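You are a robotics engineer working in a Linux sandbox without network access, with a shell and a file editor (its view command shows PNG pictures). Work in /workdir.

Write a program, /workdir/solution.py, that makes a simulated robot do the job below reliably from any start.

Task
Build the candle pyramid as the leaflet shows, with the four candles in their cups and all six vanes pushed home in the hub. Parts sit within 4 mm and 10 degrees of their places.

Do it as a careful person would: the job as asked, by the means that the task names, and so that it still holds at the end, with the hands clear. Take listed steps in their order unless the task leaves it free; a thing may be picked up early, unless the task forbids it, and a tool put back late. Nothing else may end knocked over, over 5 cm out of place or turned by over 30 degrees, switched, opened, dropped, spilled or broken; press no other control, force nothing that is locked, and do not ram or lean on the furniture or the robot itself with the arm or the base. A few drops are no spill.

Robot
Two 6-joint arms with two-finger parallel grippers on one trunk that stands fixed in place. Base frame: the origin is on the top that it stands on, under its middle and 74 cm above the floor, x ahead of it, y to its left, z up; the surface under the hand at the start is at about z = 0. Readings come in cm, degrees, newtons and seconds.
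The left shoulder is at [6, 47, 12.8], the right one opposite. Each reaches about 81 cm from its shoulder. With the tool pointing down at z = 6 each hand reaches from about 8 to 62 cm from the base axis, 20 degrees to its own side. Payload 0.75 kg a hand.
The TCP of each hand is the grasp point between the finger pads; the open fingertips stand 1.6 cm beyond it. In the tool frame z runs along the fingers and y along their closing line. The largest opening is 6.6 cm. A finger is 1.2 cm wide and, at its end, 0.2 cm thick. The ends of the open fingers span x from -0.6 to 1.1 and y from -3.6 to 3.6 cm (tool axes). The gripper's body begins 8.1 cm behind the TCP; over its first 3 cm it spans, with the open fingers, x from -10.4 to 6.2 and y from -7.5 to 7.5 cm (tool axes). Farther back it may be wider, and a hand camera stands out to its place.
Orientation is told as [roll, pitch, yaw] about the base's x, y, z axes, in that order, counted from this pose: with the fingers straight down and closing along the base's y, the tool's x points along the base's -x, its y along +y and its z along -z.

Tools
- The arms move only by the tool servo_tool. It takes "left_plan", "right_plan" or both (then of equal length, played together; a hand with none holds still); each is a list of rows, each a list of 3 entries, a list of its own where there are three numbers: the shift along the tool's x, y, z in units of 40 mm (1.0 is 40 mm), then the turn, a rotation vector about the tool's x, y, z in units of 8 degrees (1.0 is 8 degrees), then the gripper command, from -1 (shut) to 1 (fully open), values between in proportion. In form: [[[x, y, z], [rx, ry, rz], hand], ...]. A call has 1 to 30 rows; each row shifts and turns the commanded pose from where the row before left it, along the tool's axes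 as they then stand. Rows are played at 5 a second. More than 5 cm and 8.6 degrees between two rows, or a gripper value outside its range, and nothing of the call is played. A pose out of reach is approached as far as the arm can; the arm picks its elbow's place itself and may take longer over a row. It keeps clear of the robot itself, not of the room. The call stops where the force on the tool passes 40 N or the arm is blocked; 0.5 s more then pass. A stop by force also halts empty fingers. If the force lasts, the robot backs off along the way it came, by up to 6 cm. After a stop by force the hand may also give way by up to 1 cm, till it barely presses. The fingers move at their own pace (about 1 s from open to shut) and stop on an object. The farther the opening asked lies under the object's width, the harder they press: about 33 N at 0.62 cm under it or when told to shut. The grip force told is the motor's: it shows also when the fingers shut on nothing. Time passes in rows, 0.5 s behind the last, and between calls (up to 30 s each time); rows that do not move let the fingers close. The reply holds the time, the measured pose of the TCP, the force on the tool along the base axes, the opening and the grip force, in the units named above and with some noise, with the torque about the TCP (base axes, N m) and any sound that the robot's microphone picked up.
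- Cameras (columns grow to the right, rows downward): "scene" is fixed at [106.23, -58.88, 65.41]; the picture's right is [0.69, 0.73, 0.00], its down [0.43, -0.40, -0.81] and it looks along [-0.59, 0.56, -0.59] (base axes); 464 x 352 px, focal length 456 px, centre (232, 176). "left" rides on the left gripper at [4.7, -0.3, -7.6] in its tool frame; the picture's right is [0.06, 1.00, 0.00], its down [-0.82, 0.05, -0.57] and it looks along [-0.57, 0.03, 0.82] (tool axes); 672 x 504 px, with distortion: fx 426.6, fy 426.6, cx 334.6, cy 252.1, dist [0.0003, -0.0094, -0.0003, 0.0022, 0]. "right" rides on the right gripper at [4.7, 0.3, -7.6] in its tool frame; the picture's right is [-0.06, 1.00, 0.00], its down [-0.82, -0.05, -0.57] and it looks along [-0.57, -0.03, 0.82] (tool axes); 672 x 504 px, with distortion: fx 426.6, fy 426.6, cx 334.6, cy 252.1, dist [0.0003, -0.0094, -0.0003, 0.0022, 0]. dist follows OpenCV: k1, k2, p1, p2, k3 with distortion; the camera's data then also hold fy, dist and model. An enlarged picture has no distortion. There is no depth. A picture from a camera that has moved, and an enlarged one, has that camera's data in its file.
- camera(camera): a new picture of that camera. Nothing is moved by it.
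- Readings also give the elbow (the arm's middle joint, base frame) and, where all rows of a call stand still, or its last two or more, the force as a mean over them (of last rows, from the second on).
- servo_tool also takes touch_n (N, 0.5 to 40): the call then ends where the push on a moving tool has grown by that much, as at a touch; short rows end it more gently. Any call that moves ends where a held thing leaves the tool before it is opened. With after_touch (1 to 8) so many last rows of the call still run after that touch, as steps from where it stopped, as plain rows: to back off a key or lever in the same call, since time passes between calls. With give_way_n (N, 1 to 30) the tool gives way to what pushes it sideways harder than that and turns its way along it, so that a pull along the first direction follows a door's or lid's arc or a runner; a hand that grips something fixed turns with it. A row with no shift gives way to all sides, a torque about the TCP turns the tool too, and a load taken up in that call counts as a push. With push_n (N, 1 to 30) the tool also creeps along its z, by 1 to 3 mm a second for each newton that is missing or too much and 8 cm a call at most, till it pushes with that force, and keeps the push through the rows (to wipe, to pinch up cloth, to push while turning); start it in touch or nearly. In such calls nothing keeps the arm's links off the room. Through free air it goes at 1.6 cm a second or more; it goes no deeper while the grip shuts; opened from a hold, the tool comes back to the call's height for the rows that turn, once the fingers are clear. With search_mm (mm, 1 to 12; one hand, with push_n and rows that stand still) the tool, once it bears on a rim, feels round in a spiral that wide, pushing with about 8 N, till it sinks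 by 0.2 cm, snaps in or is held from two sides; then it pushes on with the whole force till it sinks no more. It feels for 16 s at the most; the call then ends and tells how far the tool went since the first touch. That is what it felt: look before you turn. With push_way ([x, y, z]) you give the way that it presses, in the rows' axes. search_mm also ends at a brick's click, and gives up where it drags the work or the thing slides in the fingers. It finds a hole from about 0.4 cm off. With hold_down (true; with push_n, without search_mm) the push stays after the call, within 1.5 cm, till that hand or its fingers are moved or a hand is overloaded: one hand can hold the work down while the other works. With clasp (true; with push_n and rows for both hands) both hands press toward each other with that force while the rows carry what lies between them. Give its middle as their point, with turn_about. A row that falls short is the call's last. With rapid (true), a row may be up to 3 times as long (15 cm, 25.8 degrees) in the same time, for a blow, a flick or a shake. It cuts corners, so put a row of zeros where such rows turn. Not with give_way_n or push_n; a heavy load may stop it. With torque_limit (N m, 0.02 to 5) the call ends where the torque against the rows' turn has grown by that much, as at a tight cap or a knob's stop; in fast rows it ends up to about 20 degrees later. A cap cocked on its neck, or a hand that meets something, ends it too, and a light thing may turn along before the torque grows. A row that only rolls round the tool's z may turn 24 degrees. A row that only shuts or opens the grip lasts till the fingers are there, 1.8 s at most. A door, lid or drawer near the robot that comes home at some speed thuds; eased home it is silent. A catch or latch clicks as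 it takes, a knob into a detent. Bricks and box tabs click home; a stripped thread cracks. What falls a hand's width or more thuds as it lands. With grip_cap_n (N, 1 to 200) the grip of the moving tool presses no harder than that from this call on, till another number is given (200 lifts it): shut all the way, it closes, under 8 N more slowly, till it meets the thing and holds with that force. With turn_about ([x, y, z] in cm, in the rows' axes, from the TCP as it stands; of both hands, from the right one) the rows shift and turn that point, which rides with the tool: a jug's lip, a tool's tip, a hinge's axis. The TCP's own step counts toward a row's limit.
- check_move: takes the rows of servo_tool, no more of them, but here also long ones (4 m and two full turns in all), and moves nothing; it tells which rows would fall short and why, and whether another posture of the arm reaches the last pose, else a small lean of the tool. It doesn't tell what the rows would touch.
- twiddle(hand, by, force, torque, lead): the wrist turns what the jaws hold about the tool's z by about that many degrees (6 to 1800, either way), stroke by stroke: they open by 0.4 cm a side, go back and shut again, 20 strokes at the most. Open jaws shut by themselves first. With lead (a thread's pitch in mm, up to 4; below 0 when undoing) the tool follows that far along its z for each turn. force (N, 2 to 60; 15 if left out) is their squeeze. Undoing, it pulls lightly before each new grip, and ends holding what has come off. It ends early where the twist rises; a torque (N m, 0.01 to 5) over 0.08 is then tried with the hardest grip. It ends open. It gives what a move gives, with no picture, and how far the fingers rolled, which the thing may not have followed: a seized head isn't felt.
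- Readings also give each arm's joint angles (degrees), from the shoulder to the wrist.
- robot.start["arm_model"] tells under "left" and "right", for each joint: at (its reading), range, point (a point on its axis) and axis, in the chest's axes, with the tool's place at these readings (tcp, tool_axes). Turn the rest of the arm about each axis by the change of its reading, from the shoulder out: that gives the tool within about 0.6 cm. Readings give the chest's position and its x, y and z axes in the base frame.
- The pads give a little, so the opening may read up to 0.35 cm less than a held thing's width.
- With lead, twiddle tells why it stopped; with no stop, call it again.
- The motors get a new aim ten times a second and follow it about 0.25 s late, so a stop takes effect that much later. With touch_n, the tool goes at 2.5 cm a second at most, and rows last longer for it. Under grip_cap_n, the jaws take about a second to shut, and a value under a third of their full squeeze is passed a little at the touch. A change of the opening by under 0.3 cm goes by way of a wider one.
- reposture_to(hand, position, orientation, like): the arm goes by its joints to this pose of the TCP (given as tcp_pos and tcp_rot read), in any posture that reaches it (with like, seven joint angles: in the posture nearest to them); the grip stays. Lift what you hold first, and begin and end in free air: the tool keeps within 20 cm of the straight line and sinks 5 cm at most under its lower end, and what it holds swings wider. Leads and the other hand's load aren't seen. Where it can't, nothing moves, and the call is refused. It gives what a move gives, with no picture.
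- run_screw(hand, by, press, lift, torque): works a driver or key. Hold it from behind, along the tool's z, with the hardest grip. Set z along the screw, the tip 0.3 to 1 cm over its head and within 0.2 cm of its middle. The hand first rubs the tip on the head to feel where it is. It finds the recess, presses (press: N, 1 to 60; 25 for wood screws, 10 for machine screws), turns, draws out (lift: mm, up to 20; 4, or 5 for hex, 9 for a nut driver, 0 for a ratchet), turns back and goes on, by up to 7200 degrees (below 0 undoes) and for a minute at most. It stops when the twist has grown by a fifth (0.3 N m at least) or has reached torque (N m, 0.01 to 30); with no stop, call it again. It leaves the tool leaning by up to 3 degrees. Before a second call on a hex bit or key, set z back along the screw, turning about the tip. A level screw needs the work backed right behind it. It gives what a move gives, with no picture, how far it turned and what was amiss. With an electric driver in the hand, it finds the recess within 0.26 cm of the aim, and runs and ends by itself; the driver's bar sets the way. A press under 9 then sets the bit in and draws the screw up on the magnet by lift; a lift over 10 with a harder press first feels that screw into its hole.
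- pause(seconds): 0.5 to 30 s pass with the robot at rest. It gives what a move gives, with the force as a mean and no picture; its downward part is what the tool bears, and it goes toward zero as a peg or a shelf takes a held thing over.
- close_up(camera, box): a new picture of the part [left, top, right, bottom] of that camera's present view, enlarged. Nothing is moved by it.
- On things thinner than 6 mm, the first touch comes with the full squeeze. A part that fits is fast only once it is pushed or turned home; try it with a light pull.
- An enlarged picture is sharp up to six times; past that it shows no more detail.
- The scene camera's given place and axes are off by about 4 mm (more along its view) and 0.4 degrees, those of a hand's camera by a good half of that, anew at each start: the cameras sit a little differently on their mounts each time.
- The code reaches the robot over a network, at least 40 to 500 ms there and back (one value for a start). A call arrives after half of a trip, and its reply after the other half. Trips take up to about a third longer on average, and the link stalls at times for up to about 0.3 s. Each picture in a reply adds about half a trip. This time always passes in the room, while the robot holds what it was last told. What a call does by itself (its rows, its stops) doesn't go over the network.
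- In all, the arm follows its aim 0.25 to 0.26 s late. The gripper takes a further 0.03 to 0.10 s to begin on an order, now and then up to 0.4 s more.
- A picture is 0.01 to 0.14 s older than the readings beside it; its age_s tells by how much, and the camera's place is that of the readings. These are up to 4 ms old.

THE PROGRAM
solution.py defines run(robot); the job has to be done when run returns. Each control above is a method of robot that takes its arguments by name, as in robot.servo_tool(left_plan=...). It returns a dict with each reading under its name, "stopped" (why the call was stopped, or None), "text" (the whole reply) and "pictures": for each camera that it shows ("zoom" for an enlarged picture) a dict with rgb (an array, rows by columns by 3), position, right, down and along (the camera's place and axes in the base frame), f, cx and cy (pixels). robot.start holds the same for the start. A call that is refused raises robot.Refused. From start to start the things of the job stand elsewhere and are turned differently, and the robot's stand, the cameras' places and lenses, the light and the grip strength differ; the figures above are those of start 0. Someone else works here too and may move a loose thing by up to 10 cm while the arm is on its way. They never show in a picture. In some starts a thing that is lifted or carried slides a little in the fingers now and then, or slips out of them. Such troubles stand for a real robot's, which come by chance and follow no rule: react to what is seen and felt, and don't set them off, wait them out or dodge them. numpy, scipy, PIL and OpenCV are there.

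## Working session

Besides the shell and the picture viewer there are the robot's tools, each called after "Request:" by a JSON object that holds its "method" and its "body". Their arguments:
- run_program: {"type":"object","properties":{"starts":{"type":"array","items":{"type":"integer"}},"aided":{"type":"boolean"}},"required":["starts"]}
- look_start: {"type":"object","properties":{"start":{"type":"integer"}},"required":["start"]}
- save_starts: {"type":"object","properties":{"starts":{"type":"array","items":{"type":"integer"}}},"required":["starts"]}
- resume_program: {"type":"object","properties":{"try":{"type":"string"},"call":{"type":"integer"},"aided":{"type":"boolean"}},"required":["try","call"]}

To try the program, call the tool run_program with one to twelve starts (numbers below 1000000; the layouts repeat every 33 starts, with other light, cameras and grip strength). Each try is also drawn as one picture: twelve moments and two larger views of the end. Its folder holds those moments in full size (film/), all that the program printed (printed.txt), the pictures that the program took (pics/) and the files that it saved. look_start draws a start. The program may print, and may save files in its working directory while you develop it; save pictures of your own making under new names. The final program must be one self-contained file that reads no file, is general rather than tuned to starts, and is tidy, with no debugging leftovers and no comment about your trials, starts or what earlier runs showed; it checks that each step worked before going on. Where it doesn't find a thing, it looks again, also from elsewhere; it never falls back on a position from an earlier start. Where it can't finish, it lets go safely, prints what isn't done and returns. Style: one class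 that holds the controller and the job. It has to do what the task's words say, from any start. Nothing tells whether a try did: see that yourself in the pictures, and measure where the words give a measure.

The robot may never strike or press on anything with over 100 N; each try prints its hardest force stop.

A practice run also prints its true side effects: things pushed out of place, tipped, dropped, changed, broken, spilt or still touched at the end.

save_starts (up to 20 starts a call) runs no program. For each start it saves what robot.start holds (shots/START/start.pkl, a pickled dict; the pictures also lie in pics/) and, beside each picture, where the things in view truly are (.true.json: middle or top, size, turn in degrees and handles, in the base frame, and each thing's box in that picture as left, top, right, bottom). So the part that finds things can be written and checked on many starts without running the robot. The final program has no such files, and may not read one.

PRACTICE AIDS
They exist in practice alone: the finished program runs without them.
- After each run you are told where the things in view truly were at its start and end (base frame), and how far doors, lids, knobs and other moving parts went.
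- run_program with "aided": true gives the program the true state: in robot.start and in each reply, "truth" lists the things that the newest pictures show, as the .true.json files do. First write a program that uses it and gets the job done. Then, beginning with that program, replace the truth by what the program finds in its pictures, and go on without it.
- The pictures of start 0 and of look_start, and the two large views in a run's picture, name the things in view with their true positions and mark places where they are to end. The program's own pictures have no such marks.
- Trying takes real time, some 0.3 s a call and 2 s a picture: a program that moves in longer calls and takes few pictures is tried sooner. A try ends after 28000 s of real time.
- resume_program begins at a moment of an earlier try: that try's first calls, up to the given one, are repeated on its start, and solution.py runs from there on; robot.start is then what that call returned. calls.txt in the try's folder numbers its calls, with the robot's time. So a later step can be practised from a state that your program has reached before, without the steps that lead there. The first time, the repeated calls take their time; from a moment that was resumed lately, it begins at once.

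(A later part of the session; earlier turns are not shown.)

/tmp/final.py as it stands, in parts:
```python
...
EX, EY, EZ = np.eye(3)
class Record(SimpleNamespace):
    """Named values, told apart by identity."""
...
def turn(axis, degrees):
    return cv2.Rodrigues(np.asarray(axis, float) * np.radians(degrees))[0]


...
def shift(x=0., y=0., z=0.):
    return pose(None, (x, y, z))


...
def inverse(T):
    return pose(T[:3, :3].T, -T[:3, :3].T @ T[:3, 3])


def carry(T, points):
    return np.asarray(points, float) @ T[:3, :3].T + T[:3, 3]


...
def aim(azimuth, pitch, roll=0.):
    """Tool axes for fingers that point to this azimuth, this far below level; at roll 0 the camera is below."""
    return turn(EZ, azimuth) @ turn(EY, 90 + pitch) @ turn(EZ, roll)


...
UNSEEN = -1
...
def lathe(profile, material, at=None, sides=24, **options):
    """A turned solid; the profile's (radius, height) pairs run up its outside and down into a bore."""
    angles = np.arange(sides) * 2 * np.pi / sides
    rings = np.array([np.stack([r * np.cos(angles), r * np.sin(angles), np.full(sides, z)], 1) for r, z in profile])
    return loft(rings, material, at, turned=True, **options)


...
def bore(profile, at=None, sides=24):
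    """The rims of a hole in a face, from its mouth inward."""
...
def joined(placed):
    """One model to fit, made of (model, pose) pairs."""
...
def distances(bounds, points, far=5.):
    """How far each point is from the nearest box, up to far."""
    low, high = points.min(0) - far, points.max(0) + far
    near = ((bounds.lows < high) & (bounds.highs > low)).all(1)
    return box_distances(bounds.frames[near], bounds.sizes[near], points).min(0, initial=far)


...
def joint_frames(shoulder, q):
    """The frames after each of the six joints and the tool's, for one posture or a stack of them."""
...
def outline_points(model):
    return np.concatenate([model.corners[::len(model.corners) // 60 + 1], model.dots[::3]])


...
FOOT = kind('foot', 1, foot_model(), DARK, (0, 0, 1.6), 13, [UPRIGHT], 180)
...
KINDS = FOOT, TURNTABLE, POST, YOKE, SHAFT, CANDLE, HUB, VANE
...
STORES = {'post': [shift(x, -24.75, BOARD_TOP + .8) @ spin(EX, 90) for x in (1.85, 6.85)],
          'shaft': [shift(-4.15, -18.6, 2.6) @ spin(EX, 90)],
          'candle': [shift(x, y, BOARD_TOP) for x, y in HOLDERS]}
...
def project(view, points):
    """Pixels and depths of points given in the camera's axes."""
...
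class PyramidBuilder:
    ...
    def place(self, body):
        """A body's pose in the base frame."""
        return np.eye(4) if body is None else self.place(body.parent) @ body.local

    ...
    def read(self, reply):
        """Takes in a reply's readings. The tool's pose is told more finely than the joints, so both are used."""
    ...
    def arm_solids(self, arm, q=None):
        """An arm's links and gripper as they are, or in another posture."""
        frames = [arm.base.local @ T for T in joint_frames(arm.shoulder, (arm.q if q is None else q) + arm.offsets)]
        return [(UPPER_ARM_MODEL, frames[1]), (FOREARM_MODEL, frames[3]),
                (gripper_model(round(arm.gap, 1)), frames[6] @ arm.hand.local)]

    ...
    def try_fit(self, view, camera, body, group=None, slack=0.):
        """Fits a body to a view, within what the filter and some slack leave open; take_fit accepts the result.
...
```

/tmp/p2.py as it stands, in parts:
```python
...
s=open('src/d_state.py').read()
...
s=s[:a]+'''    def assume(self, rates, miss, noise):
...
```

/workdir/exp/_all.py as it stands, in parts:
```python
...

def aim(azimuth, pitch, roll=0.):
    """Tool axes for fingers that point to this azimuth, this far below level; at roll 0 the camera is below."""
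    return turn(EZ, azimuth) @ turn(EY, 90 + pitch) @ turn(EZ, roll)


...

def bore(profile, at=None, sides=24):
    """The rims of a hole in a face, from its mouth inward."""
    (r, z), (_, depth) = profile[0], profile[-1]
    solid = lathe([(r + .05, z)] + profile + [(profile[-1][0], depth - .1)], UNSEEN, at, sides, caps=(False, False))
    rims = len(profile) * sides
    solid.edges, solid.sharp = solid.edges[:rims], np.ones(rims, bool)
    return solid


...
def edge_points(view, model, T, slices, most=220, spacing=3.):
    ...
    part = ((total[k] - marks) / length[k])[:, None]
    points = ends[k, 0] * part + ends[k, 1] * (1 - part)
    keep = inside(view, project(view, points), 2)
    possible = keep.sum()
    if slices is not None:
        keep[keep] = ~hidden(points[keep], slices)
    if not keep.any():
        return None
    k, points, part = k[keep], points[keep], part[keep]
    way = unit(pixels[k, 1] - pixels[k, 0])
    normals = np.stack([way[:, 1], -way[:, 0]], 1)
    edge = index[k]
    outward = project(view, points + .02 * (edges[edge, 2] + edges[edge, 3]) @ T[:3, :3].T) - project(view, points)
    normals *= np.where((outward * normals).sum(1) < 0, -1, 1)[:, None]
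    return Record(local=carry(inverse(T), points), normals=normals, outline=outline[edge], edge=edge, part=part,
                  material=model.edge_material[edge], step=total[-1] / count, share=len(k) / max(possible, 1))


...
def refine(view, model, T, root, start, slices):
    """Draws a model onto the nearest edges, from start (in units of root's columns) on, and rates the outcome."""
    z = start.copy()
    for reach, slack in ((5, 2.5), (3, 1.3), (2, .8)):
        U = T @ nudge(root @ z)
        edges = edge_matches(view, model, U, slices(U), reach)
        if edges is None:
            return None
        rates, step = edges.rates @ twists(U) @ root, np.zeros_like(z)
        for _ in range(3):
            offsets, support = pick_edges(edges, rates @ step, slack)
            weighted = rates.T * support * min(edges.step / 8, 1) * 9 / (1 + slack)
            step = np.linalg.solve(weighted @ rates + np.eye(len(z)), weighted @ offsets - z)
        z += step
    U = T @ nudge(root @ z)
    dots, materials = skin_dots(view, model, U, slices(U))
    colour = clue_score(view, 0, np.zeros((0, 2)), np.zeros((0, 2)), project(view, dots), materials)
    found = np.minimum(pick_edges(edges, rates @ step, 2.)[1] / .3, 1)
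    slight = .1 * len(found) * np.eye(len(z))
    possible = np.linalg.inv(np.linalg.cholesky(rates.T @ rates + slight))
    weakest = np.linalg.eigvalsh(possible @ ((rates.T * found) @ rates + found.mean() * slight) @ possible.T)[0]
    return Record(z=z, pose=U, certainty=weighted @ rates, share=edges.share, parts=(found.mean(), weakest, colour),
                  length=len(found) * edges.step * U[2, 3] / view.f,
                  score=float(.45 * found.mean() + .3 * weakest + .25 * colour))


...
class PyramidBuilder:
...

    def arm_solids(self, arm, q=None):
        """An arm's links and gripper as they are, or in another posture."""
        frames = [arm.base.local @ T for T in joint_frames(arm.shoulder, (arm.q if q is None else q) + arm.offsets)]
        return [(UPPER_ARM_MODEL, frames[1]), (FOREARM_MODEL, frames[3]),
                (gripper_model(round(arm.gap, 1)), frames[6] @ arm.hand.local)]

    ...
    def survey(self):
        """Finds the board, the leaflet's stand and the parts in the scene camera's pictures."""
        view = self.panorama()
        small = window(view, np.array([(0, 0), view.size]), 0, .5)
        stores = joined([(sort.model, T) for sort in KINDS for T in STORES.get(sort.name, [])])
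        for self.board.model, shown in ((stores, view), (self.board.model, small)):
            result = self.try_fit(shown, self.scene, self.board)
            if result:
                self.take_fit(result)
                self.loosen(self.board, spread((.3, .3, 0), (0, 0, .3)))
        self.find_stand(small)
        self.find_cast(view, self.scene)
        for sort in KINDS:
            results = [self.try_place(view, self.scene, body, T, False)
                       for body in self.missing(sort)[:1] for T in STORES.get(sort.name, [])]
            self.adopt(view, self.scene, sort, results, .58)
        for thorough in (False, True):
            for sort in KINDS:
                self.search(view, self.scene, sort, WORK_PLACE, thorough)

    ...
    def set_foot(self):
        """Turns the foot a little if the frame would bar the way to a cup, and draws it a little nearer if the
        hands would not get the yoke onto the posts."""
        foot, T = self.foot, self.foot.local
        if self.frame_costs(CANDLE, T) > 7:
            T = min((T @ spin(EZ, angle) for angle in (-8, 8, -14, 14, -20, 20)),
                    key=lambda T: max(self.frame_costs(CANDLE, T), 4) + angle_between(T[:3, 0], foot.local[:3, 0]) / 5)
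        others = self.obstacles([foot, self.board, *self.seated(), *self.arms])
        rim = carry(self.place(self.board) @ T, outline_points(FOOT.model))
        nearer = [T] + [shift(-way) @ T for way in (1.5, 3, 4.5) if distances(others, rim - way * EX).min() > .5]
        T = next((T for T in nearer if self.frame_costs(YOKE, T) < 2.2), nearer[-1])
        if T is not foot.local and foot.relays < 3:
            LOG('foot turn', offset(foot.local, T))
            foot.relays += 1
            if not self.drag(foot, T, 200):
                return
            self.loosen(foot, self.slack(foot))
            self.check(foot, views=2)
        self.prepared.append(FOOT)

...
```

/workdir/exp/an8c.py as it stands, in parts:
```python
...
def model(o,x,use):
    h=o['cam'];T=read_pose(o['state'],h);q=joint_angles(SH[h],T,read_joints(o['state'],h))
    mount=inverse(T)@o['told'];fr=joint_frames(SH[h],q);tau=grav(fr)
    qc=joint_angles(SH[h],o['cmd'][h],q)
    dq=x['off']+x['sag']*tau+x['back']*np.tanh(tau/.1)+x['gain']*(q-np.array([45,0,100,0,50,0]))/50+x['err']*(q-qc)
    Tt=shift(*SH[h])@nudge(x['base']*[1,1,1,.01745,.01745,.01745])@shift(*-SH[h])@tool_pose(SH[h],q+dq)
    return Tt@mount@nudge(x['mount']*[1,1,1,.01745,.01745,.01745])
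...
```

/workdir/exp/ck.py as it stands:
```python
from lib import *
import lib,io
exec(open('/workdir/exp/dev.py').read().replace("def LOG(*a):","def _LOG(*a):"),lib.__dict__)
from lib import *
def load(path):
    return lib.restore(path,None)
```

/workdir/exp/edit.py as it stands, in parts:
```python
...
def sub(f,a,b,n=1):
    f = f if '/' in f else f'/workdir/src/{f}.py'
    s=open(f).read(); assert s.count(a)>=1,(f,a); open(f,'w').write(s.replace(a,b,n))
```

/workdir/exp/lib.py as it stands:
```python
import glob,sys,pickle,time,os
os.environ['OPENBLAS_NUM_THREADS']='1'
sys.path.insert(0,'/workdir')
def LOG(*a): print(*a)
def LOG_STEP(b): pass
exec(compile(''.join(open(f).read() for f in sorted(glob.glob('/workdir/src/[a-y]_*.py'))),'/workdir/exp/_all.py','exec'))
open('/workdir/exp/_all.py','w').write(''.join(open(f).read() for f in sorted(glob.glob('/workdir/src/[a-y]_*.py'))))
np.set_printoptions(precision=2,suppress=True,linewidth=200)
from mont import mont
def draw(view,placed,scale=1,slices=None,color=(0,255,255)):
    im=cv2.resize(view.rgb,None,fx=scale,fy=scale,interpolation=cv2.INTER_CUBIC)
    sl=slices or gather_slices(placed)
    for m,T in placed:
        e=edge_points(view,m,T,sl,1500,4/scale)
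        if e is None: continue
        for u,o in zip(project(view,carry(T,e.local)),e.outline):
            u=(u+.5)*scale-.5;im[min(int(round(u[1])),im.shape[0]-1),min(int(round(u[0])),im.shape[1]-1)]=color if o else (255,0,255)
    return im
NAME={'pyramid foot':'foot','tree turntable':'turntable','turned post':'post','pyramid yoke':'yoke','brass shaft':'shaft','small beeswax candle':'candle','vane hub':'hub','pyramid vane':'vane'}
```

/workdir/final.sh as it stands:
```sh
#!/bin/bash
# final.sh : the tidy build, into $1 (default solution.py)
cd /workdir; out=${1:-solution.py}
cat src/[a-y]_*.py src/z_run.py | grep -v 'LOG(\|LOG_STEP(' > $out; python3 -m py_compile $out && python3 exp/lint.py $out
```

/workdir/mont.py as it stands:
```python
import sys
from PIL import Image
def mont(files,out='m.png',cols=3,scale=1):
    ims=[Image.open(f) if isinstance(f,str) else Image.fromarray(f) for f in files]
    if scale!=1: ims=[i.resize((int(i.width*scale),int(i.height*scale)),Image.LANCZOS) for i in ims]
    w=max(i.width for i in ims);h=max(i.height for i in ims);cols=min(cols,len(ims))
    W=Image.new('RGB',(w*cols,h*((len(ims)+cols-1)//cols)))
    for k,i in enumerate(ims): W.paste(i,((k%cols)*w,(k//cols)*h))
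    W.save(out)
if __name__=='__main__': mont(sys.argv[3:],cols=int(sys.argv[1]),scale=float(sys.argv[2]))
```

```bash
cd /workdir; cat src/a_parts.py; cat exp/dev.py; cat exp/run1.py
```

```text
# ---------------------------------------------------------------- the things of the job

BOARD_TOP, TABLE_EDGE, FOOT_TOP, FOOT_RADIUS = 1.4, 20., 1.6, 8.3
WORK_PLACE = np.array([(x, y, z) for x in (-26, 23) for y in (-50, 50) for z in (0, 8)])
POST_X, CUP_XY, POST_LENGTH, SHAFT_LENGTH, TENON = 6.2, 4.667, 13.7, 17., 1.3
HUB_HEIGHT, HUB_BORE = 16.2, 2.4
CUPS = [(x * CUP_XY, y * CUP_XY) for x in (-1, 1) for y in (-1, 1)]
HOLDERS = [(-11.15, y) for y in (-36.1, -31.3, -26.5, -21.7)]
SOCKETS = [spin(EZ, 60 * k) @ shift(2.8, 0, 3.6) @ spin(EY, -8) @ spin(EX, 30) for k in range(6)]
WIDEST = 6.6
GRIP_FORCE = {'candle': 14}
FINGER = (-.11, .85, .02, .14, 1.72), (-2.3, 2, .67, 2.67, -4)  # its x and y from..to, at its tip's z and its root's
KNUCKLE = (-2.8, 2.8), (.75, 2.7), (-6.9, -4)
PALM = [((-2.7, 3.2), (-7.5, 7.5), (-9.8, -6.9)), ((-3.3, 1.9), (-2.2, 2.2), (-14.5, -9.8)),
        ((-2.8, 2.8), (-3, 3), (-23, -14.5)), ((3.2, 6.3), (-1.2, 1.2), (-9.2, -7.1)),
        ((-10.6, -5.6), (-2.2, 2.2), (-12.3, -7.7)), ((-7, -3.3), (-1.5, 1.5), (-14.5, -11.5))]


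def tube(radius, heights, mouth, hole, material, at=None):
    """An upright tube with a chamfered mouth."""
    low, high = heights
    return lathe([(radius, low), (radius, high), (mouth, high), (hole, high + hole - mouth), (hole, low)],
                 material, at, caps=(True, False))


def foot_fittings():
    solids = [tube(.89, (0, 2.6), .56, .45, BRASS)]
    solids += [tube(1.1, (FOOT_TOP, 3), .63, .52, PALE, shift(x)) for x in (-POST_X, POST_X)]
    for x, y in CUPS:
        solids += [tube(1.05, (1.65, 3), .85, .75, BRASS, shift(x, y)), bore([(1.5, 1.65)], shift(x, y))]
    return solids


def foot_model():
    return shape([lathe([(8.68, .2), (8.68, .5), (FOOT_RADIUS, FOOT_TOP)], DARK, sides=64)] + foot_fittings())


def turntable_model():
    tiers = [(1.02, 2), (.6, 2.73)], [(.8, 2.73), (.5, 3.44)], [(.61, 3.44), (.18, 4.8)]
    return shape([lathe([(4, 0), (4, 1)], PALE, sides=48), lathe([(4, 1), (4, 1.4)], WHITE, sides=48),
                  tube(.89, (1.4, 4.4), .65, .45, RED)]
                 + [lathe(tier, GREEN, shift(x)) for x in (-2.8, 2.8) for tier in tiers])


def post_model():
    half = [(.48, 3.06), (.78, 4.7), (.56, 6.21)]
    turned = half + [(.85, POST_LENGTH / 2)] + [(r, POST_LENGTH - z) for r, z in half[::-1]]
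    solids = [lathe(turned, PALE, creases=False, caps=(False, False))]
    for end in (np.eye(4), shift(z=POST_LENGTH) @ spin(EX, 180)):
        solids += [lathe([(.4, 0), (.5, .1), (.5, TENON)], PALE, end, creases=False),
                   block((-.79, .79), (-.79, .79), (TENON, 3.06), RED, end, bevel=.07)]
    return shape(solids)


def yoke_model():
    holes = [bore([(r, 1.2)], face @ shift(x)) for x, r in ((-POST_X, .55), (0, .44), (POST_X, .55))
             for face in (np.eye(4), shift(z=1.2) @ spin(EX, 180))]
    return shape([block((-7.8, 7.8), (-1.2, 1.2), (0, 1.2), DARK)] + holes)


def shaft_model():
    return shape([lathe([(.34, 0), (.4, .06), (.4, SHAFT_LENGTH - .06), (.34, SHAFT_LENGTH)], BRASS, creases=False)])


def candle_model():
    return shape([lathe([(.66, 0), (.69, .1), (.69, 5.53), (.46, 5.8)], WAX)])


def hub_model():
    solids = [lathe([(1.04, 0), (1.04, 2.5)], BRASS), lathe([(1.4, 2.5), (1.4, 3.7), (.75, 4)], PALE),
              lathe([(.78, 4), (.52, 4.35), (.8, 5.22), (.17, 6)], RED, creases=False)]
    for socket in SOCKETS:
        mouth = loft([rectangle(-.43 - k, .43 + k, -.63 - k, .63 + k, z) for k, z in ((.05, 0), (0, 0), (0, -.1))],
                     UNSEEN, socket @ spin(EY, 90), caps=(False, False))
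        mouth.edges, mouth.sharp = mouth.edges[:4], np.ones(4, bool)
        solids += [block((-1.7, 0), (-.78, .78), (-.58, .58), PALE, socket), mouth]
    return shape(solids)


def vane_model():
    side = [(1.6, -.6), (4, -1.5), (7, -1.5), (7.48, -1.3), (7.68, -.82)]
    outline = side + [(x, -y) for x, y in side[::-1]]
    blade = loft([[(x, y, z) for x, y in outline] for z in (-.1, .1)], PALE)
    blade.boxes = [block((x, 7.68), (-y, y), (-.1, .1), PALE).boxes[0] for x, y in ((1.6, .8), (2.3, 1.1), (3, 1.5))]
    return shape([block((-TENON, 0), (-.5, .5), (-.3, .3), PALE), block((0, 1.6), (-.7, .7), (-.7, .7), RED, bevel=.085), blade])


def board_model():
    """The board with its candle holders and the shaft's cradles; the origin is on the table under its middle."""
    solids = [block((-16.5, 16.5), (-41, 41), (0, BOARD_TOP), BOARD)]
    solids[0].slices = []  # it hides next to nothing, and so cannot hide a part that is guessed too low
    solids += [tube(1.17, (BOARD_TOP, 2.35), .82, .78, PALE, shift(*at)) for at in HOLDERS]
    solids += [block((-5.45, -2.85), (y - .5, y + .5), (BOARD_TOP, 2.6), PALE) for y in (-33.3, -20.9)]
    return shape(solids)


def stand_model():
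    """The leaflet's stand; the origin is under the middle of its lower edge."""
    return shape([block((-.3, 0), (-20.95, 20.95), (0, 29.8), WHITE, shift(z=1.1) @ spin(EY, -30))])


def finger_solids(gap):
    return [loft([rectangle(x0, x1, *sorted((side * (y0 + gap / 2), side * (y1 + gap / 2))), z)
                  for x0, x1, y0, y1, z in FINGER[::-1]], BLACK, creases=False, caps=(False, True)) for side in (-1, 1)]


@lru_cache(8)
def fingers_model(gap):
    return shape(finger_solids(gap), dots=100)


@lru_cache(32)
def gripper_model(gap):
    """Fingers, knuckles and palm, with the cameras on both sides of it."""
    knuckles = [(KNUCKLE[0], sorted(side * np.add(KNUCKLE[1], gap / 2)), KNUCKLE[2]) for side in (-1, 1)]
    return shape(finger_solids(gap) + [block(*box, BLACK) for box in knuckles + PALM], dots=1)


FITTINGS_MODEL = shape(foot_fittings(), dots=1)
TABLE_MODEL = shape([block((-90, TABLE_EDGE + 3), (-90, 90), (-10, 0), PALE)], dots=1)  # in the board's axes
UPPER_ARM_MODEL = shape([block((-3, 3), (-4.5, 4.5), (-4, UPPER_ARM + 3), BLACK)], dots=1)
FOREARM_MODEL = shape([block((-3.2, 3.2), (-3.2, 3.2), (-FOREARM - 3, 2), BLACK)], dots=1)
UPPER_ARM_POINTS = np.array([*product([0], [0], range(15, 28, 3)), *product((0, ELBOW_OFFSET), (-2, 2), [UPPER_ARM])])
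FOREARM_POINTS, LINK_RADIUS = np.linspace(-FOREARM, 0, 11)[:, None] * EZ, 4.8


def skin(corners, spacing):
    """Points all over the hull of eight corners, which are given as a 2 x 2 x 2 x 3 array."""
    counts = [int(norm(np.diff(corners, axis=axis), axis=-1).max() / spacing) + 2 for axis in range(3)]
    weights = [np.linspace((1, 0), (0, 1), count) for count in counts]
    points = np.einsum('ai,bj,ck,ijkx->abcx', *weights, corners)
    outer = np.ones(counts, bool)
    outer[1:-1, 1:-1, 1:-1] = False
    return points[outer]


def box_skin(xs, ys, zs, spacing):
    return skin(np.stack(np.meshgrid(xs, ys, zs, indexing='ij'), -1), spacing)


def finger_skin(near, far, spacing):
    """Points on the finger at positive y, between two distances from its tip."""
    tip, root = np.array(FINGER)
    sections = [tip + (root - tip) * distance / (tip[4] - root[4]) for distance in (near, far)]
    return skin(np.array([[[(s[i], s[2 + j], s[4]) for s in sections] for j in (0, 1)] for i in (0, 1)]), spacing)


# Points that stand for the gripper when it is checked against other things, and the room that each of them wants.
FINGER_POINTS = np.concatenate([finger_skin(0, 2.2, .6), finger_skin(2.9, 5.7, 1.2), box_skin(*KNUCKLE, 1.9)])
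PALM_POINTS = np.concatenate([box_skin(*box, 2.3) for box in PALM])
HAND_ROOM = np.r_[np.tile(np.interp(FINGER_POINTS[:, 2], (-4, 0), (.25, .06)), 2), np.full(len(PALM_POINTS), .4)]


def inner_balls(xs, ys, zs):
    """A few balls (middle, radius) inside a box, grown by the room that the palm wants."""
    radius = min(high - low for low, high in (xs, ys, zs)) / 2
    steps = [np.linspace(low + radius, high - radius, int((high - low) / radius / 2 + .7)) for low, high in (xs, ys, zs)]
    return np.stack(np.meshgrid(*steps, radius + .35), -1).reshape(-1, 4)


HAND_BALLS = np.concatenate([inner_balls(*box) for box in PALM] + [[(x, 0, 1.72, -.05) for x in FINGER[0][:2]]])


def outline_points(model):
    return np.concatenate([model.corners[::len(model.corners) // 60 + 1], model.dots[::3]])


def hand_points(gap):
    finger = FINGER_POINTS + (0, gap / 2, 0)
    return np.concatenate([finger, finger * (1, -1, 1), PALM_POINTS])


def kind(name, count, model, material, mark, mark_size, rests, period):
    """A kind of part: how to spot it (a mark of some material), how it usually lies, and what turn about the
    vertical brings it onto itself then."""
    return Record(name=name, count=count, model=model, material=material, mark=np.array(mark, float),
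                  mark_size=mark_size, rests=rests, period=period)


UPRIGHT, LYING = np.eye(3), turn(EY, 90)
FOOT = kind('foot', 1, foot_model(), DARK, (0, 0, 1.6), 13, [UPRIGHT], 180)
TURNTABLE = kind('turntable', 1, turntable_model(), RED, (0, 0, 3.2), 1.9, [UPRIGHT], 180)
POST = kind('post', 2, post_model(), RED, (0, 0, 2.2), 1.8, [LYING], 360)
YOKE = kind('yoke', 1, yoke_model(), DARK, (0, 0, .6), 2.4, [turn(EX, a) for a in (0, 30, -30, 90)], 180)
SHAFT = kind('shaft', 1, shaft_model(), BRASS, (0, 0, SHAFT_LENGTH / 2), 1.2, [LYING], 180)
CANDLE = kind('candle', 4, candle_model(), WAX, (0, 0, 3.4), 2.2, [UPRIGHT], 1)
HUB = kind('hub', 1, hub_model(), RED, (0, 0, 5), 1.5, [UPRIGHT], 60)
VANE = kind('vane', 6, vane_model(), RED, (.8, 0, 0), 1.6, [UPRIGHT], 360)
KINDS = FOOT, TURNTABLE, POST, YOKE, SHAFT, CANDLE, HUB, VANE

# Where the board holds parts ready, in its axes.
STORES = {'post': [shift(x, -24.75, BOARD_TOP + .8) @ spin(EX, 90) for x in (1.85, 6.85)],
          'shaft': [shift(-4.15, -18.6, 2.6) @ spin(EX, 90)],
          'candle': [shift(x, y, BOARD_TOP) for x, y in HOLDERS]}


def can_lie(model, R):
    """Whether a thing that is turned so is near enough to lying flat or standing upright."""
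    offsets = model.middle - model.corners
    stands = abs(R[2, 2]) > .97 and model.radius < 9 * np.ptp(offsets[:, 0]) / 4
    return stands or (offsets @ R[2, :3]).max() < 1.6 * offsets.max(0).min() + 1.7


def resting_poses(sort, eye, ray, R, ground_under):
    """Poses (board's axes) at which a part that is turned by R lies on the ground, its mark on a ray."""
    poses, mark, lowest = [], R @ sort.mark, sort.model.corners[(sort.model.corners @ R[2]).argmin()]
    for level in (BOARD_TOP, 0, BOARD_TOP + FOOT_TOP):
        T = pose(R, eye + ray * (level + mark[2] - lowest @ R[2] - eye[2]) / ray[2] - mark)
        middle = carry(T, sort.model.middle)
        feet = [middle + (1.2, 1.2, 0), middle - (1.2, 1.2, 0)] + [carry(T, lowest)] * int(abs(R[2]).max() < .99)
        if middle[0] < TABLE_EDGE + 3 and level in ground_under(np.array(feet)):
            poses.append(T)
    return poses


def at_height(T, eye, height):
    """A pose moved along the line of sight to a height."""
    return pose(T[:3, :3], eye + (T[:3, 3] - eye) * (height - eye[2]) / (T[2, 3] - eye[2]))


def grounded(model, T, eye, ground_under):
    """The place along the line of sight at which a thing with this pose (board's axes) rests on what is under it."""
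    points, ray = carry(T, np.concatenate([model.corners[::3], model.dots])), unit(T[:3, 3] - eye)
    moves = np.arange(-3, 3, .1)[:, None] * ray
    sunk = (ground_under(points + moves[:, None]) - points[:, 2] - moves[:, 2:] > .1).mean(1) > .01
    return T[:3, 3] + moves[np.argmax(sunk) - 1 if sunk.any() and not sunk[0] else len(moves) // 2]


def lying(model, R):
    """The pose of a thing that is turned by R and rests on the board's middle."""
    return pose(R, (0, 0, BOARD_TOP + ((model.middle - model.corners) @ R[2]).max()) - R @ model.middle)


def grip_rows(middle, width, face=np.eye(3), cost=0., angles=range(0, 360, 10), flips=(0, 180), depths=(1.5, 1., .52)):
    """Grips that shut along face's y and reach past middle by a depth, as rows for grip_table."""
    return [(pose(face, middle) @ spin(EY, angle) @ spin(EZ, flip) @ shift(.09 * depth - .37, 0, depth - 1.72),
             (*middle, 1), width, width + 2 * room, cost + dear + tight, False)
            for angle in angles for flip in flips for depth, dear in zip(depths, (0, .15, .5))
            for room, tight in ((.55, 0), (.25, .7))]


def grip_table(seating, others=()):
    """Grips that are firm enough to seat a part, and others that only serve to move it. Each has the tool's pose and
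    the gripped point in the part's axes, the width there, the opening before, a cost, and whether it hooks into a hole."""
    columns = map(np.array, zip(*chain(*seating, *others)))
    grips = Record(**dict(zip(('poses', 'middles', 'widths', 'gaps', 'costs', 'hooks'), columns)), least=1)
    grips.seats = np.arange(len(grips.poses)) < sum(map(len, seating))
    return grips


def hand_for(station, k, grips, grip):
    """The hand's pose for a grip of a part at a station's k-th pose, or for many such pairs."""
    hands = station.skewed[k] @ grips.poses[grip]
    hands[..., 3:] += (station.poses[k] - station.skewed[k]) @ grips.middles[grip, :, None]
    return hands


def opening_for(station, k, grips, grip):
    skew = np.radians(abs(station.skews[k]))
    return grips.gaps[grip] + grips.widths[grip] * (1 / np.cos(skew) - 1) + (.3 if grips.hooks[grip] else 1.8) * np.tan(skew)


def round_grips(height, width, cost=0.):
    return [grip_rows((0, 0, height), width, turn(EZ, angle), cost) for angle in range(0, 180, 10)]


def spins(step):
    return np.array([spin(EZ, angle) for angle in range(0, 360, step)])


def end_for_end(length, turns):
    return np.concatenate([turns, turns @ shift(z=length) @ spin(EX, 180)])


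def yoke_grips():
    """Across its width or its thickness; or between an end and the hole there, with a finger's corner in the hole."""
    def rows(x, face, width, **options):
        return grip_rows((x, 0, .6), width, turn(EX, face), abs(x) / 4, range(180, 270, 5), depths=(.6, .12, -.25), **options)

    def hook(side, pitch):
        corner = 7.3, side * np.interp(pitch, (25, 50), (.3, 0)), np.interp(pitch, (25, 50), (.68, .58))
        tool = pose(aim(90 * side, pitch), corner) @ shift(-.85, 0, -1.72)
        return tool, (POST_X, 0, 1.2, 1), 1.05, 1.9, 3.5 + max(40 - pitch, pitch - 50, 0) / 8, True

    return grip_table([rows(x, 0, 2.4) for x in (-2, 0, 2)],
                      [rows(x, face, width, flips=(180,)) for x in (0, 3, 5, 6.5) for face, width in ((0, 2.4), (90, 1.2))]
                      + [[hook(side, pitch) for side in (-1, 1) for pitch in range(24, 66, 2)]])


def vane_grips():
    """On the collar: short of the hub's mouth and, where the fingers lie low over the blade, short of its neck."""
    def rows(slope, face=0):
        tip = np.interp(slope, (40, 90, 140), (.52, .85, .7)), 0, np.interp(abs(slope - 90), (0, 30, 50), (-.45, -.2, 0))
        return grip_rows(turn(EX, face) @ tip, 1.4, turn(EX, face), max(55 - slope, 0) / 30, [270 - slope], depths=(0,))
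    return grip_table([rows(slope) for slope in range(35, 101, 5)],
                      [rows(slope) for slope in range(105, 141, 5)] + [rows(slope, 90) for slope in range(40, 141, 10)])


FINE = range(0, 360, 5)
FOOT.grips = grip_table([grip_rows((POST_X, 0, 2.7), 2.2, turn(EZ, angle), 0, range(180, 240, 5), (180,), (.5, .2))
                         for angle in range(0, 360, 10)])
TURNTABLE.grips = grip_table(round_grips(3.4, 1.78))
POST.grips = grip_table([grip_rows((0, 0, POST_LENGTH - 2.2), 1.58, angles=FINE)])
YOKE.grips = yoke_grips()
SHAFT.grips = grip_table([grip_rows((0, 0, SHAFT_LENGTH - 1.1), .8, cost=cost, angles=FINE, depths=depths)
                          for cost, depths in ((0, (1.5, 1., .52)), (2, (.25, .05, -.12)))])
CANDLE.grips = grip_table([grip_rows((0, 0, z), 1.38, cost=cost, angles=range(180, 280, 5), depths=depths)
                           for z, cost, depths in ((4.4, 0, (1.5, .8)), (5.1, .3, (1.5, .8)), (4.4, 3, (.3, .1)))],
                          [grip_rows((0, 0, 3), 1.38, cost=3, angles=range(240, 330, 10), flips=(180,), depths=(.3, .1))])
HUB.grips = grip_table(round_grips(5.15, 1.55) + round_grips(1.2, 2.08, .3))
VANE.grips = vane_grips()

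# The turns that bring a part onto itself, which spare the tables above their copies.
TURNTABLE.alike = HUB.alike = np.eye(4)[None]
FOOT.alike, VANE.alike = spins(180), np.array([np.eye(4), spin(EX, 180)])
POST.alike, SHAFT.alike = end_for_end(POST_LENGTH, spins(90)), end_for_end(SHAFT_LENGTH, spins(10))
YOKE.alike, CANDLE.alike = end_for_end(1.2, spins(180)), spins(6)


# ================================================================ DEV HARNESS
import resource, io, pickle, time, os, sys, traceback, re
np.set_printoptions(precision=2, suppress=True, linewidth=220)
NAME={'pyramid foot':'foot','tree turntable':'turntable','turned post':'post','pyramid yoke':'yoke','brass shaft':'shaft','small beeswax candle':'candle','vane hub':'hub','pyramid vane':'vane'}
_S = Record(calls=0, t=0., out=None, pics=0, truth=None, t0=time.time())
def LOG(*a):
    if _S.out is None: _S.out = open('log.txt', 'a')
    a = [np.round(x, 2) if isinstance(x, (float, np.floating)) else x for x in a]
    print(f'[{_S.calls} {_S.t:.0f}s]', *[str(x).replace('\n', '') for x in a], file=_S.out, flush=True)
def draw(view, placed, slices, scale=1, colors=None):
    im = cv2.resize(view.rgb, None, fx=scale, fy=scale, interpolation=cv2.INTER_CUBIC)
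    for k, (m, T) in enumerate(placed):
        e = edge_points(view, m, T, slices, 1500, 4 / scale)
        if e is None: continue
        for u in project(view, carry(T, e.local)):
            u = (u + .5) * scale - .5
            im[min(int(round(u[1])), im.shape[0] - 1), min(int(round(u[0])), im.shape[1] - 1)] = colors[k] if colors else (0, 255, 255)
    return im
class Spy:
    def __init__(s, robot): s.r = robot; s.start = robot.start; s.Refused = robot.Refused
    def __getattr__(s, name):
        def call(**k):
            r = getattr(s.r, name)(**k); _S.calls += 1; _S.t = r.get('t', _S.t)
            if r.get('truth'): _S.truth = r['truth']
            extra = [l for l in r['text'].split('\n') if l.strip() and not re.match(r'(t:|left_|right_|chest|(left|right) joints allow|Picture|picture|hardest press|stops so far)', l)]
            if name not in ('camera', 'close_up') and (extra or r['stopped']): LOG('TEXT', name, r['stopped'], ' | '.join(extra)[:400])
            return r
        return call
def _globals():
    g = {}
    for k in KINDS:
        g['k' + k.name] = k; g['m' + k.name] = k.model
    return g
class _P(pickle.Pickler):
    def persistent_id(s, o):
        if isinstance(o, Spy): return 'robot'
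        if o is Record: return 'Record'
        if isinstance(o, Record):
            for n, v in _globals().items():
                if v is o: return n
def checkpoint(b, tag):
    d = dict(b.__dict__); d['reply'] = None
    with open(f'ck_{_S.calls:04d}_{tag}.pkl', 'wb') as f: _P(f).dump(d)
def restore(path, robot):
    class U(pickle.Unpickler):
        def persistent_load(s, n): return robot if n == 'robot' else Record if n == 'Record' else _globals()[n]
    b = Dev.__new__(Dev); b.__dict__.update(U(open(path, 'rb')).load())
    return b
class Dev(PyramidBuilder):
    def picture(self, camera, points=None):
        self.flush()
        q0 = [a.q for a in self.arms]
        v = super().picture(camera, points)
        for a, q in zip(self.arms, q0):
            if VERBOSE and np.abs(a.q - q).max() > .08: LOG('  crept', a.name, a.q - q)
        _S.view = v, camera, [], _S.calls
        return v
    def flush(self):
        if getattr(_S, 'view', None) and _S.view[2]:
            v, c, L, n = _S.view; os.makedirs('ov', exist_ok=True)
            eye = inverse(self.place(c))
            if _S.calls == n:
                sl0 = gather_slices([(m, eye @ T) for m, T in self.solids([a for a in self.arms if a.camera is c]) + [(a.hand.model, self.place(a.hand)) for a in self.arms]])
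                im = draw(v, [(b.model, self.relative(b, c)) for b, _, _ in L], sl0, 1, [{True: (0, 255, 255), False: (255, 0, 0), None: (255, 255, 0)}[r] for _, r, _ in L])
                cv2.imwrite(f'ov/{n:04d}_{c.name}.jpg', im[..., ::-1], [1, 93])
            LOG('  look', c.name, f'f{v.f:.0f}', ' '.join(t for *_, t in L))
        _S.view = None
    def try_fit(self, *a, **k):
        r = super().try_fit(*a, **k); _S.fits = getattr(_S, 'fits', [])[-3:] + [r]
        return r
    def take_fit(self, r):
        _S.taken = r; super().take_fit(r)
    def track(self, view, camera, body, *a, **k):
        _S.fits = []; ok = super().track(view, camera, body, *a, **k); r = _S.taken if ok else _S.fits[0]
        if getattr(_S, 'view', None) and r is not None:
            pre = '' if r is _S.fits[0] else f'{_S.fits[0].score:.2f}>' + '>' * (_S.fits.index(r) - 1)
            _S.view[2].append((body, ok, f"{body.name[:4]}{ {True:'+',False:'-',None:'?'}[ok]}{pre}{r.score:.2f}/z{norm(r.z):.1f}/s{r.share:.1f}".replace('0.', '.')))
        return ok
    def look(self, *a, **k):
        r = super().look(*a, **k); self.flush(); return r
    def play(self, *a, **k):
        self.flush(); return super().play(*a, **k)
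    def compare(self, bodies=None):
        if not _S.truth: return
        out = ''
        for b in bodies or self.parts:
            c = carry(self.place(b), b.model.middle); ts = [t for t in _S.truth if NAME.get(t['name']) == b.name]
            if ts and b.known:
                t = min(ts, key=lambda t: norm(c - t['centre'])); out += f"{b.name} " + (f"{t['centre']} t{t['tilt']} " if bodies else '') + f"d{np.round(c - t['centre'], 2)} | "
        LOG('TRUTH', out)
    def watch(self, arm, seat, stage, *a, **k):
        r = super().watch(arm, seat, stage, *a, **k); self.compare([*stage[1], arm.held]); return r
    def review(self, bodies):
        try: return super().review(bodies)
        finally: self.compare(bodies[-2:]); LOG('MISFIT', ' '.join(f'{b.name[:2]}{self.misfit(b, b.seat):.1f}' for b in bodies if b.seat))
    def plan_seats(self):
        super().plan_seats(); self.seats = [s for s in self.seats if s.kind.name not in SKIP]
    def start_up(self):
        super().start_up(); self.flush(); self.compare()
def LOG_STEP(b):
    b.flush(); n = sum(s.part is not None for s in b.seats)
    t, b.last_trouble = b.last_trouble, str(b.last_trouble); checkpoint(b, str(n))
    LOG('STEP', n, 'cpu', round(time.process_time()), 'real', round(time.time() - _S.t0), 'MB', resource.getrusage(0).ru_maxrss // 1024)
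def start(robot):
    spy = Spy(robot); LOG('start')
    if robot.start['t'] > .5:
        path = open('/workdir/resume.txt').read().strip(); b = restore(path, spy); _S.calls = int(os.path.basename(path)[3:7])
        b.read(robot.start)
    else:
        b = Dev(spy)
    return b
VERBOSE = False
SKIP = ()
SKIP = ()
def run(robot):
    b = start(robot)
    try:
        b.build()
    except Exception:
        LOG('CRASH', ' // '.join(l.strip() for l in traceback.format_exc().split('\n') if '~~' not in l and '^^' not in l)[-900:]); print('CRASH'); return
    b.finish()
```

```bash
cd /workdir; cat exp/edit.py; grep -n "\.outline\|\.parts\b.*score\|\.edge\b\|\.part\b" exp/lib.py | head; python3 - <<'E'
exec(open('/workdir/exp/edit.py').read())
sub('a_geom','''def aim(azimuth, pitch, roll=0.):
    """Tool axes for fingers that point to this azimuth, this far below level; at roll 0 the camera is below."""
    return turn(EZ, azimuth) @ turn(EY, 90 + pitch) @ turn(EZ, roll)''','''def aim(azimuth, pitch):
    """Tool axes for fingers that point to this azimuth, this far below level, with the camera below them."""
    return turn(EZ, azimuth) @ turn(EY, 90 + pitch)''')
sub('a_geom','''def bore(profile, at=None, sides=24):
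    """The rims of a hole in a face, from its mouth inward."""
    (r, z), (_, depth) = profile[0], profile[-1]
    solid = lathe([(r + .05, z)] + profile + [(profile[-1][0], depth - .1)], UNSEEN, at, sides, caps=(False, False))
    rims = len(profile) * sides
    solid.edges, solid.sharp = solid.edges[:rims], np.ones(rims, bool)
    return solid''','''def rim(radius, height, at):
    """The rim of a round hole in a face."""
    profile, sides = [(radius + .05, height), (radius, height), (radius, height - .1)], 24
    solid = lathe(profile, UNSEEN, at, sides, caps=(False, False))
    solid.edges, solid.sharp = solid.edges[:sides], np.ones(sides, bool)
    return solid''')
sub('a_parts','bore([(1.5, 1.65)], shift(x, y))','rim(1.5, 1.65, shift(x, y))')
sub('a_parts','bore([(r, 1.2)], face @ shift(x))','rim(r, 1.2, face @ shift(x))')
sub('j_job','''        rim = carry(self.place(self.board) @ T, outline_points(FOOT.model))
        nearer = [T] + [shift(-way) @ T for way in (1.5, 3, 4.5) if distances(others, rim - way * EX).min() > .5]''','''        outline = carry(self.place(self.board) @ T, outline_points(FOOT.model))
        nearer = [T] + [shift(-way) @ T for way in (1.5, 3, 4.5) if distances(others, outline - way * EX).min() > .5]''')
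sub('b_view','''    k, points, part = k[keep], points[keep], part[keep]
''','''    k, points = k[keep], points[keep]
''')
sub('b_view','''    return Record(local=carry(inverse(T), points), normals=normals, outline=outline[edge], edge=edge, part=part,
                  material=model.edge_material[edge], step=total[-1] / count, share=len(k) / max(possible, 1))''','''    return Record(local=carry(inverse(T), points), normals=normals, step=total[-1] / count,
                  share=len(k) / max(possible, 1))''')
sub('c_fit','''certainty=weighted @ rates, share=edges.share, parts=(found.mean(), weakest, colour),
''','''certainty=weighted @ rates, share=edges.share,
''')
sub('d_state','''    def arm_solids(self, arm, q=None):
        """An arm's links and gripper as they are, or in another posture."""
        frames = [arm.base.local @ T for T in joint_frames(arm.shoulder, (arm.q if q is None else q) + arm.offsets)]''','''    def arm_solids(self, arm):
        """The models and poses of an arm's links and gripper."""
        frames = [arm.base.local @ T for T in joint_frames(arm.shoulder, arm.q + arm.offsets)]''')
sub('e_look','''        stores = joined([(sort.model, T) for sort in KINDS for T in STORES.get(sort.name, [])])
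        for self.board.model, shown in ((stores, view), (self.board.model, small)):
            result = self.try_fit(shown, self.scene, self.board)
''','''        stored = [(sort.model, T) for sort in KINDS for T in STORES.get(sort.name, [])]
        for shown, group in ((view, stored), (small, None)):
            result = self.try_fit(shown, self.scene, self.board, group)
''')
E
grep -n "edge_material\|\.material\b" src/*.py; grep -n "group" src/*.py
```

```text
import re
def sub(f,a,b,n=1):
    f = f if '/' in f else f'/workdir/src/{f}.py'
    s=open(f).read(); assert s.count(a)>=1,(f,a); open(f,'w').write(s.replace(a,b,n))
16:        for u,o in zip(project(view,carry(T,e.local)),e.outline):
src/a_geom.py:191:    materials = np.concatenate([np.full(len(s.faces[2]), s.material) for s in solids])
src/a_geom.py:200:    frames, sizes = (np.array(column) for column in zip(*[b for s in solids if s.material != UNSEEN for b in s.boxes]))
src/a_geom.py:202:                  edge_material=np.concatenate([np.full(len(s.edges), s.material) for s in solids]),
src/a_geom.py:217:    for name in ('sharp', 'edge_material', 'dot_material'):
src/e_look.py:147:        spots = colour_spots(part, sort.material, sort.mark_size * part.f / distance)
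src/e_look.py:151:        known = [(FITTINGS_MODEL if body is self.foot and self.seats and sort.material != DARK else body.model,
src/e_look.py:62:    def try_fit(self, view, camera, body, group=None, slack=0.):
src/e_look.py:65:        With a group of bodies, these are fitted in its stead, as one thing that goes with it."""
src/e_look.py:66:        model = joined([(member.model, self.relative(member, body)) for member in group]) if group else body.model
src/e_look.py:68:        slices = self.hiders(camera, model, (group or [body]) + [arm for arm in self.arms if body is arm.hand])
src/e_look.py:74:        root = np.linalg.cholesky(rates @ doubt @ rates.T + fit_noise(view, edges.local, T) * (60 if group else 1))
src/e_look.py:277:        for shown, group in ((view, stored), (small, None)):
src/e_look.py:278:            result = self.try_fit(shown, self.scene, self.board, group)
src/j_job.py:16:            LOG('group', result and (round(result.score, 2), round(norm(result.z), 1)))
```

```bash
cd /workdir; python3 - <<'E'
exec(open('/workdir/exp/edit.py').read())
sub('e_look','''        stored = [(sort.model, T) for sort in KINDS for T in STORES.get(sort.name, [])]
        for shown, group in ((view, stored), (small, None)):
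            result = self.try_fit(shown, self.scene, self.board, group)
''','''        stored = joined([(sort.model, T) for sort in KINDS for T in STORES.get(sort.name, [])])
        for model, shown in ((stored, view), (self.board.model, small)):
            self.board.model = model  # the parts that it holds ready stand for it in the first fit
            result = self.try_fit(shown, self.scene, self.board)
''')
sub('a_geom','''                  edge_material=np.concatenate([np.full(len(s.edges), s.material) for s in solids]),
''','')
sub('a_geom',"('sharp', 'edge_material', 'dot_material')","('sharp', 'dot_material')")
sub('exp/lib.py'.replace('exp/','/workdir/exp/'),"for u,o in zip(project(view,carry(T,e.local)),e.outline):","for u,o in zip(project(view,carry(T,e.local)),[1]*len(e.local)):")
E
./final.sh /tmp/final.py; awk 'length>120 {print NR": "length": "$0}' /tmp/final.py | cut -c1-200 | wc -l;  awk 'length>124 {print NR": "length": "$0}' /tmp/final.py; cat exp/seqA.out exp/seqB.out | cut -c1-150 | tail -n +8 | grep -v "^\(28\|30\|32\|29\|31\|0\|2\|4\) "
```

```text
unused globals ['run']
unused methods Record []
unused methods Trouble []
unused methods PyramidBuilder []
unused fields []
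2529 lines; long: [(420, 129), (613, 126), (842, 140), (1340, 126), (1490, 126), (1623, 126), (1687, 127), (1758, 128), (1862, 126), (2090, 132), (2137, 131), (2292, 129), (2317, 128)]
38
420: 129:     return shape([block((-TENON, 0), (-.5, .5), (-.3, .3), PALE), block((0, 1.6), (-.7, .7), (-.7, .7), RED, bevel=.085), blade])
595: 125:     return grips.gaps[grip] + grips.widths[grip] * (1 / np.cos(skew) - 1) + (.3 if grips.hooks[grip] else 1.8) * np.tan(skew)
613: 126:         return grip_rows((x, 0, .6), width, turn(EX, face), abs(x) / 4, range(180, 270, 5), depths=(.6, .12, -.25), **options)
842: 140:     (left, top), (right, bottom) = np.maximum(np.round([move @ (-.5, -.5, 1), move @ (*(tile.size - .5), 1)] + np.array(.5)), 0).astype(int)
1199: 125:             self.set_joints(arm, q + np.degrees(np.linalg.solve(rates.T @ rates + 1700. ** 2 * np.eye(6), rates.T @ misses)))
1340: 126:                     taken = body.parent is self.board and self.overlaps(body, self.relative(camera, self.board) @ result.pose)
1490: 126:         best = max(filter(None, (fit_from(shift(31, y)) for y in range(-16, 21, 4))), key=lambda fit: fit.score, default=None)
1623: 126:                 costs[ks, gs] = np.where(smooth, (strains.max(0) + strains[0]) / 2 + 1.5 * failed, np.inf) + station.costs[ks]
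1687: 127:         turns = [turn(EZ, yaw) @ sort.rests[0] for yaw in range(0, sort.period if sort is VANE else min(sort.period, 180), 30)]
1758: 128:                     self.read(self.robot.servo_tool(**{arm.name + '_plan': [[[0] * 3, [0] * 3, 2 * arm.opening / WIDEST - 1]]}))
1860: 125:                 shown = 1 - hidden(spots - place, gather_slices([(model, shift(*-place) @ T) for model, T in solids])).mean()
1862: 126:                 rated.append((np.sqrt(np.trace(across @ left)) * 50 + 3 * (1 - shown) + cost / 3 + travel(q - arm.q) / 80, q))
2090: 132:         choices = ((station, self.best_place(arm, station)) for station in chain(stations, islice(self.rests(body), 200), [source]))
2137: 131:         points = np.concatenate([carry(self.place(member), member.model.corners) for member in shown] + [spots + 2.5, spots - 2.5])
2292: 129:             *[self.seat(POST, T, [(TENON, foot)], spins(10)) for T in far_first([shift(x, 0, 1.72) for x in (-POST_X, POST_X)])],
2317: 128:         station = self.station(body, body, body.kind.alike, (0, 0, 3), extra=extra, skews=SKEWS if body.kind is YOKE else skews)
15 tuR2 poR2 poR2 yoL2 shR3 caR3> caL0 caR3> caL0 caR0 caR0 huL1 vaL0 vaL1 -60 vaL0 -70 vaL0 -50 vaL0 -70 vaL2 129s 169MB 
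17 tuR0 poR2 poR2 yoL3 shR3 caR0> caL2 caR1 caR1 caR0 huR1 vaL0 vaL1 vaL2 -70 vaL1 -70 vaL1 -70 vaL0 104s 169MB 
19 yoR7>k-33 tuR1 poR2 poR2 yoL2 shR3 caR0> caL4 caR0> caL0 caR0 caR0 huR1 vaL1 +60 TROUBLE:no hand gets at a vane to turn the hub +60 TROUBLE:no hand
21 tuR1 poR2 poR2 yoL5k33 shR3 caR0> caL1 caR1 caR2 caR0 huR1 vaL0 vaL0 -70 vaL0 vaL0 -70 vaL1 -70 vaL1 85s 169MB 
6 tuR0 poR2 poR2 yoR2 shR3 caR0> caL1 caR1 caR2 caR0 huR1 vaL0 vaL0 -70 vaL0 vaL2 -70 vaL1 -70 vaL1 85s 164MB 
8 huR1> tuR0 poR2 poR2 yoR4k-18 shR3 caR1> caL2 caR0 caR1 caR0 huL1 vaL0 +60 vaL0 +60 vaL0 +60 vaL0 +60 vaL0 +60 vaL1 133s 164MB 
10 yoL5>h tuR2 poR2 poR2 yoL1 shR3 caR0> caL1 caR1 caR2 caR0 huR1 vaL0 vaL1 vaL2 -70 vaL1 -70 vaL1 -70 vaL0 107s 164MB 
12 yoL7>k33 tuR2 poR4* poR2 yoL2 shR3 caR0> caL4 caR3 caR3 caR0 huR1 vaL0 -40 vaL0 -60 vaL1 -60 vaL0 -60 vaL0 -60 vaL0 108s 164MB 
```

```bash
cd /workdir/exp; grep "^19 " seqB.out seqA.out; cat seq.py; cat t8.py | head -40
```

```text
seqA.out:19 yoR7>k-33 tuR1 poR2 poR2 yoL2 shR3 caR0> caL4 caR0> caL0 caR0 caR0 huR1 vaL1 +60 TROUBLE:no hand gets at a vane to turn the hub +60 TROUBLE:no hand gets at a vane to turn the hub +60 TROUBLE:no hand gets at a vane to turn the hub +60 TROUBLE:no hand gets at a vane to turn the hub +60 TROUBLE:no hand gets at a vane to turn the hub +60 TROUBLE:no hand gets at a vane to turn the hub +60 TROUBLE:no hand gets at a vane to turn the hub +60 124s 169MB UNDONE
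# offline sequence test of the planner with ideal execution
from reach import *
import lib,resource
class Out(list):
    def append(s,x):
        list.append(s,x)
        if os.environ.get('V'): print(x,round(time.time()-t0),flush=True)
OUT=Out()
lib.LOG=lambda *a:None
class Ideal(PyramidBuilder):
    def park(s,arm,insist=True): s.set_joints(arm,s.postures(arm,pose(aim(-20*arm.side,80),(28,36*arm.side,30))))
    def go(s,arm,goal,insist=True):
        t=time.time();p=s.route(arm,goal)
        if not p: OUT.append('NOROUTE')
        elif time.time()-t>4: OUT.append(f'(route{time.time()-t:.0f}s)')
        s.set_joints(arm,goal)
    def trace(s,arm,poses,learning=0):
        q=s.postures(arm,poses[-1])
        if not np.isfinite(q).all(): OUT.append('NOSLIDE');return
        s.set_joints(arm,q)
    def set_fingers(s,arm,opening,force=0): arm.opening=opening;arm.gap=opening or s.width-.1
    def look(s,c,bodies,points=None): return [True]*len(bodies)
    def watch(s,*a,**k): pass
    def review(s,*a): pass
    def census(s): OUT.append('TROUBLE:'+str(s.last_trouble))
    def find_rotor(s,c): pass
    def enter(s,arm,seat,stage): s.slide(arm,s.hand_at(arm,seat,stage[0]))
    def let_go(s,arm,parent):
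        b=arm.held;super().let_go(arm,parent)
        if b.seat: b.local=b.seat.local
        else: b.local=shift(z=.25)@b.local
    def take(s,p):
        b=p.start.body;s.width=b.kind.grips.widths[p.grip];p.arm.gap=b.kind.grips.gaps[p.grip]
        x=f'{b.name[:2]}{p.arm.name[0].upper()}{p.cost:.0f}'+('' if p.goal.seats else '>')
        if p.goal.seats and b.kind in (POST,TURNTABLE) and p.goal.costs[p.last]>.1: x+='*'
        x+=(f'k{p.start.skews[p.first]}' if p.start.skews[p.first] else '')+'h'*int(b.kind.grips.hooks[p.grip])+('!' if not p.goal.seats and p.goal.costs[p.last]>.1 else '')
        OUT.append(x);return super().take(p)
    def check(s,*a,**k): return True
    def drag(s,b,T,f): OUT.append(f'foot{heading((inverse(b.local)@T)[:3,0]):+.0f}');OUT.append(f'{T[0,3]-b.local[0,3]:.1f}');s.width=2.2;return super().drag(b,T,f)
    def turn_rotor(s,a): OUT.append(f'{a:+.0f}');super().turn_rotor(a)
for i in map(int,sys.argv[1:]):
    b=setup(i);b.__class__=Ideal;t0=time.time();OUT.clear()
    V=[p for p in b.of_kind(VANE) if p.known]
    for p in b.missing(VANE):
        xs=np.array([v.local[:2,3] for v in b.of_kind(VANE) if v.known]);far=[v for v in V if v.local[0,3]>xs[:,0].min()+5] 
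        c=[shift(y=d)@v.local for v in far for d in (6.2,-6.2)]+[shift(14,6.2)@v.local for v in V]
        b.put(p,b.board,next(T for T in c if not b.overlaps(p,T)),PLAY)
    b.robot.Refused=Trouble
    if os.environ.get('FOOT'): x,y,a=eval(os.environ['FOOT']);b.foot.local=inverse(b.board.local)@shift(x,y,1.4)@spin(EZ,a)
    for a in b.arms: b.park(a)
    b.plan_seats();b.build()
    print(i,' '.join(OUT),f'{time.time()-t0:.0f}s {resource.getrusage(0).ru_maxrss>>10}MB','' if not b.open_seats() else 'UNDONE',flush=True)
from ck import *
import sys
def top(b,name,marks=()):
    S=8;im=np.full((60*S,110*S,3),255,np.uint8)
    def px(p): return np.c_[(55-p[:,1])*S,(82-p[:,0])*S].astype(np.int32)
    for m,T in [(shape([block((-20,20),(-55,55),(0,.1),PALE)]),b.board.local)]+b.solids(b.arms):
        cv2.polylines(im,[cv2.convexHull(px(carry(T,m.corners)))],True,(0,0,0),1)
    cv2.putText(im,name,(5,20),0,.7,(255,0,0),2);return im
def why(b,st,label):
    g=st.body.kind.grips
    for a in b.arms:
        o=b.options(a,st,g);c=o.costs.min(0)+g.costs;n=np.isfinite(c).sum();best=[]
        for gr in np.argsort(c)[:min(n,600)]:
            k,x=b.easiest(a,st,g,gr,50)
            if x<50: best.append((round(x+g.costs[gr],1),int(gr),bool(g.seats[gr])))
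        print(label,a.name,'rough',n,'ok',len(best),'seating',sum(x[2] for x in best),sorted(best)[:3])
if __name__=='__main__':
  ims=[]
  for f in sys.argv[1:]:
    b=load(f'../runs/031_start{f}.pkl'); print('board',b.board.local[:3,3],np.degrees(rotvec(b.board.local[:3,:3])) if 'rotvec' in globals() else b.board.local[2,:3])
    for v in b.loose(VANE):
        print(v.local[:3,3], b.place(v)[:3,3]); why(b,b.source(v),'take')
    ims.append(top(b,f))
  mont(ims,'/workdir/m.png',2,.8)
```

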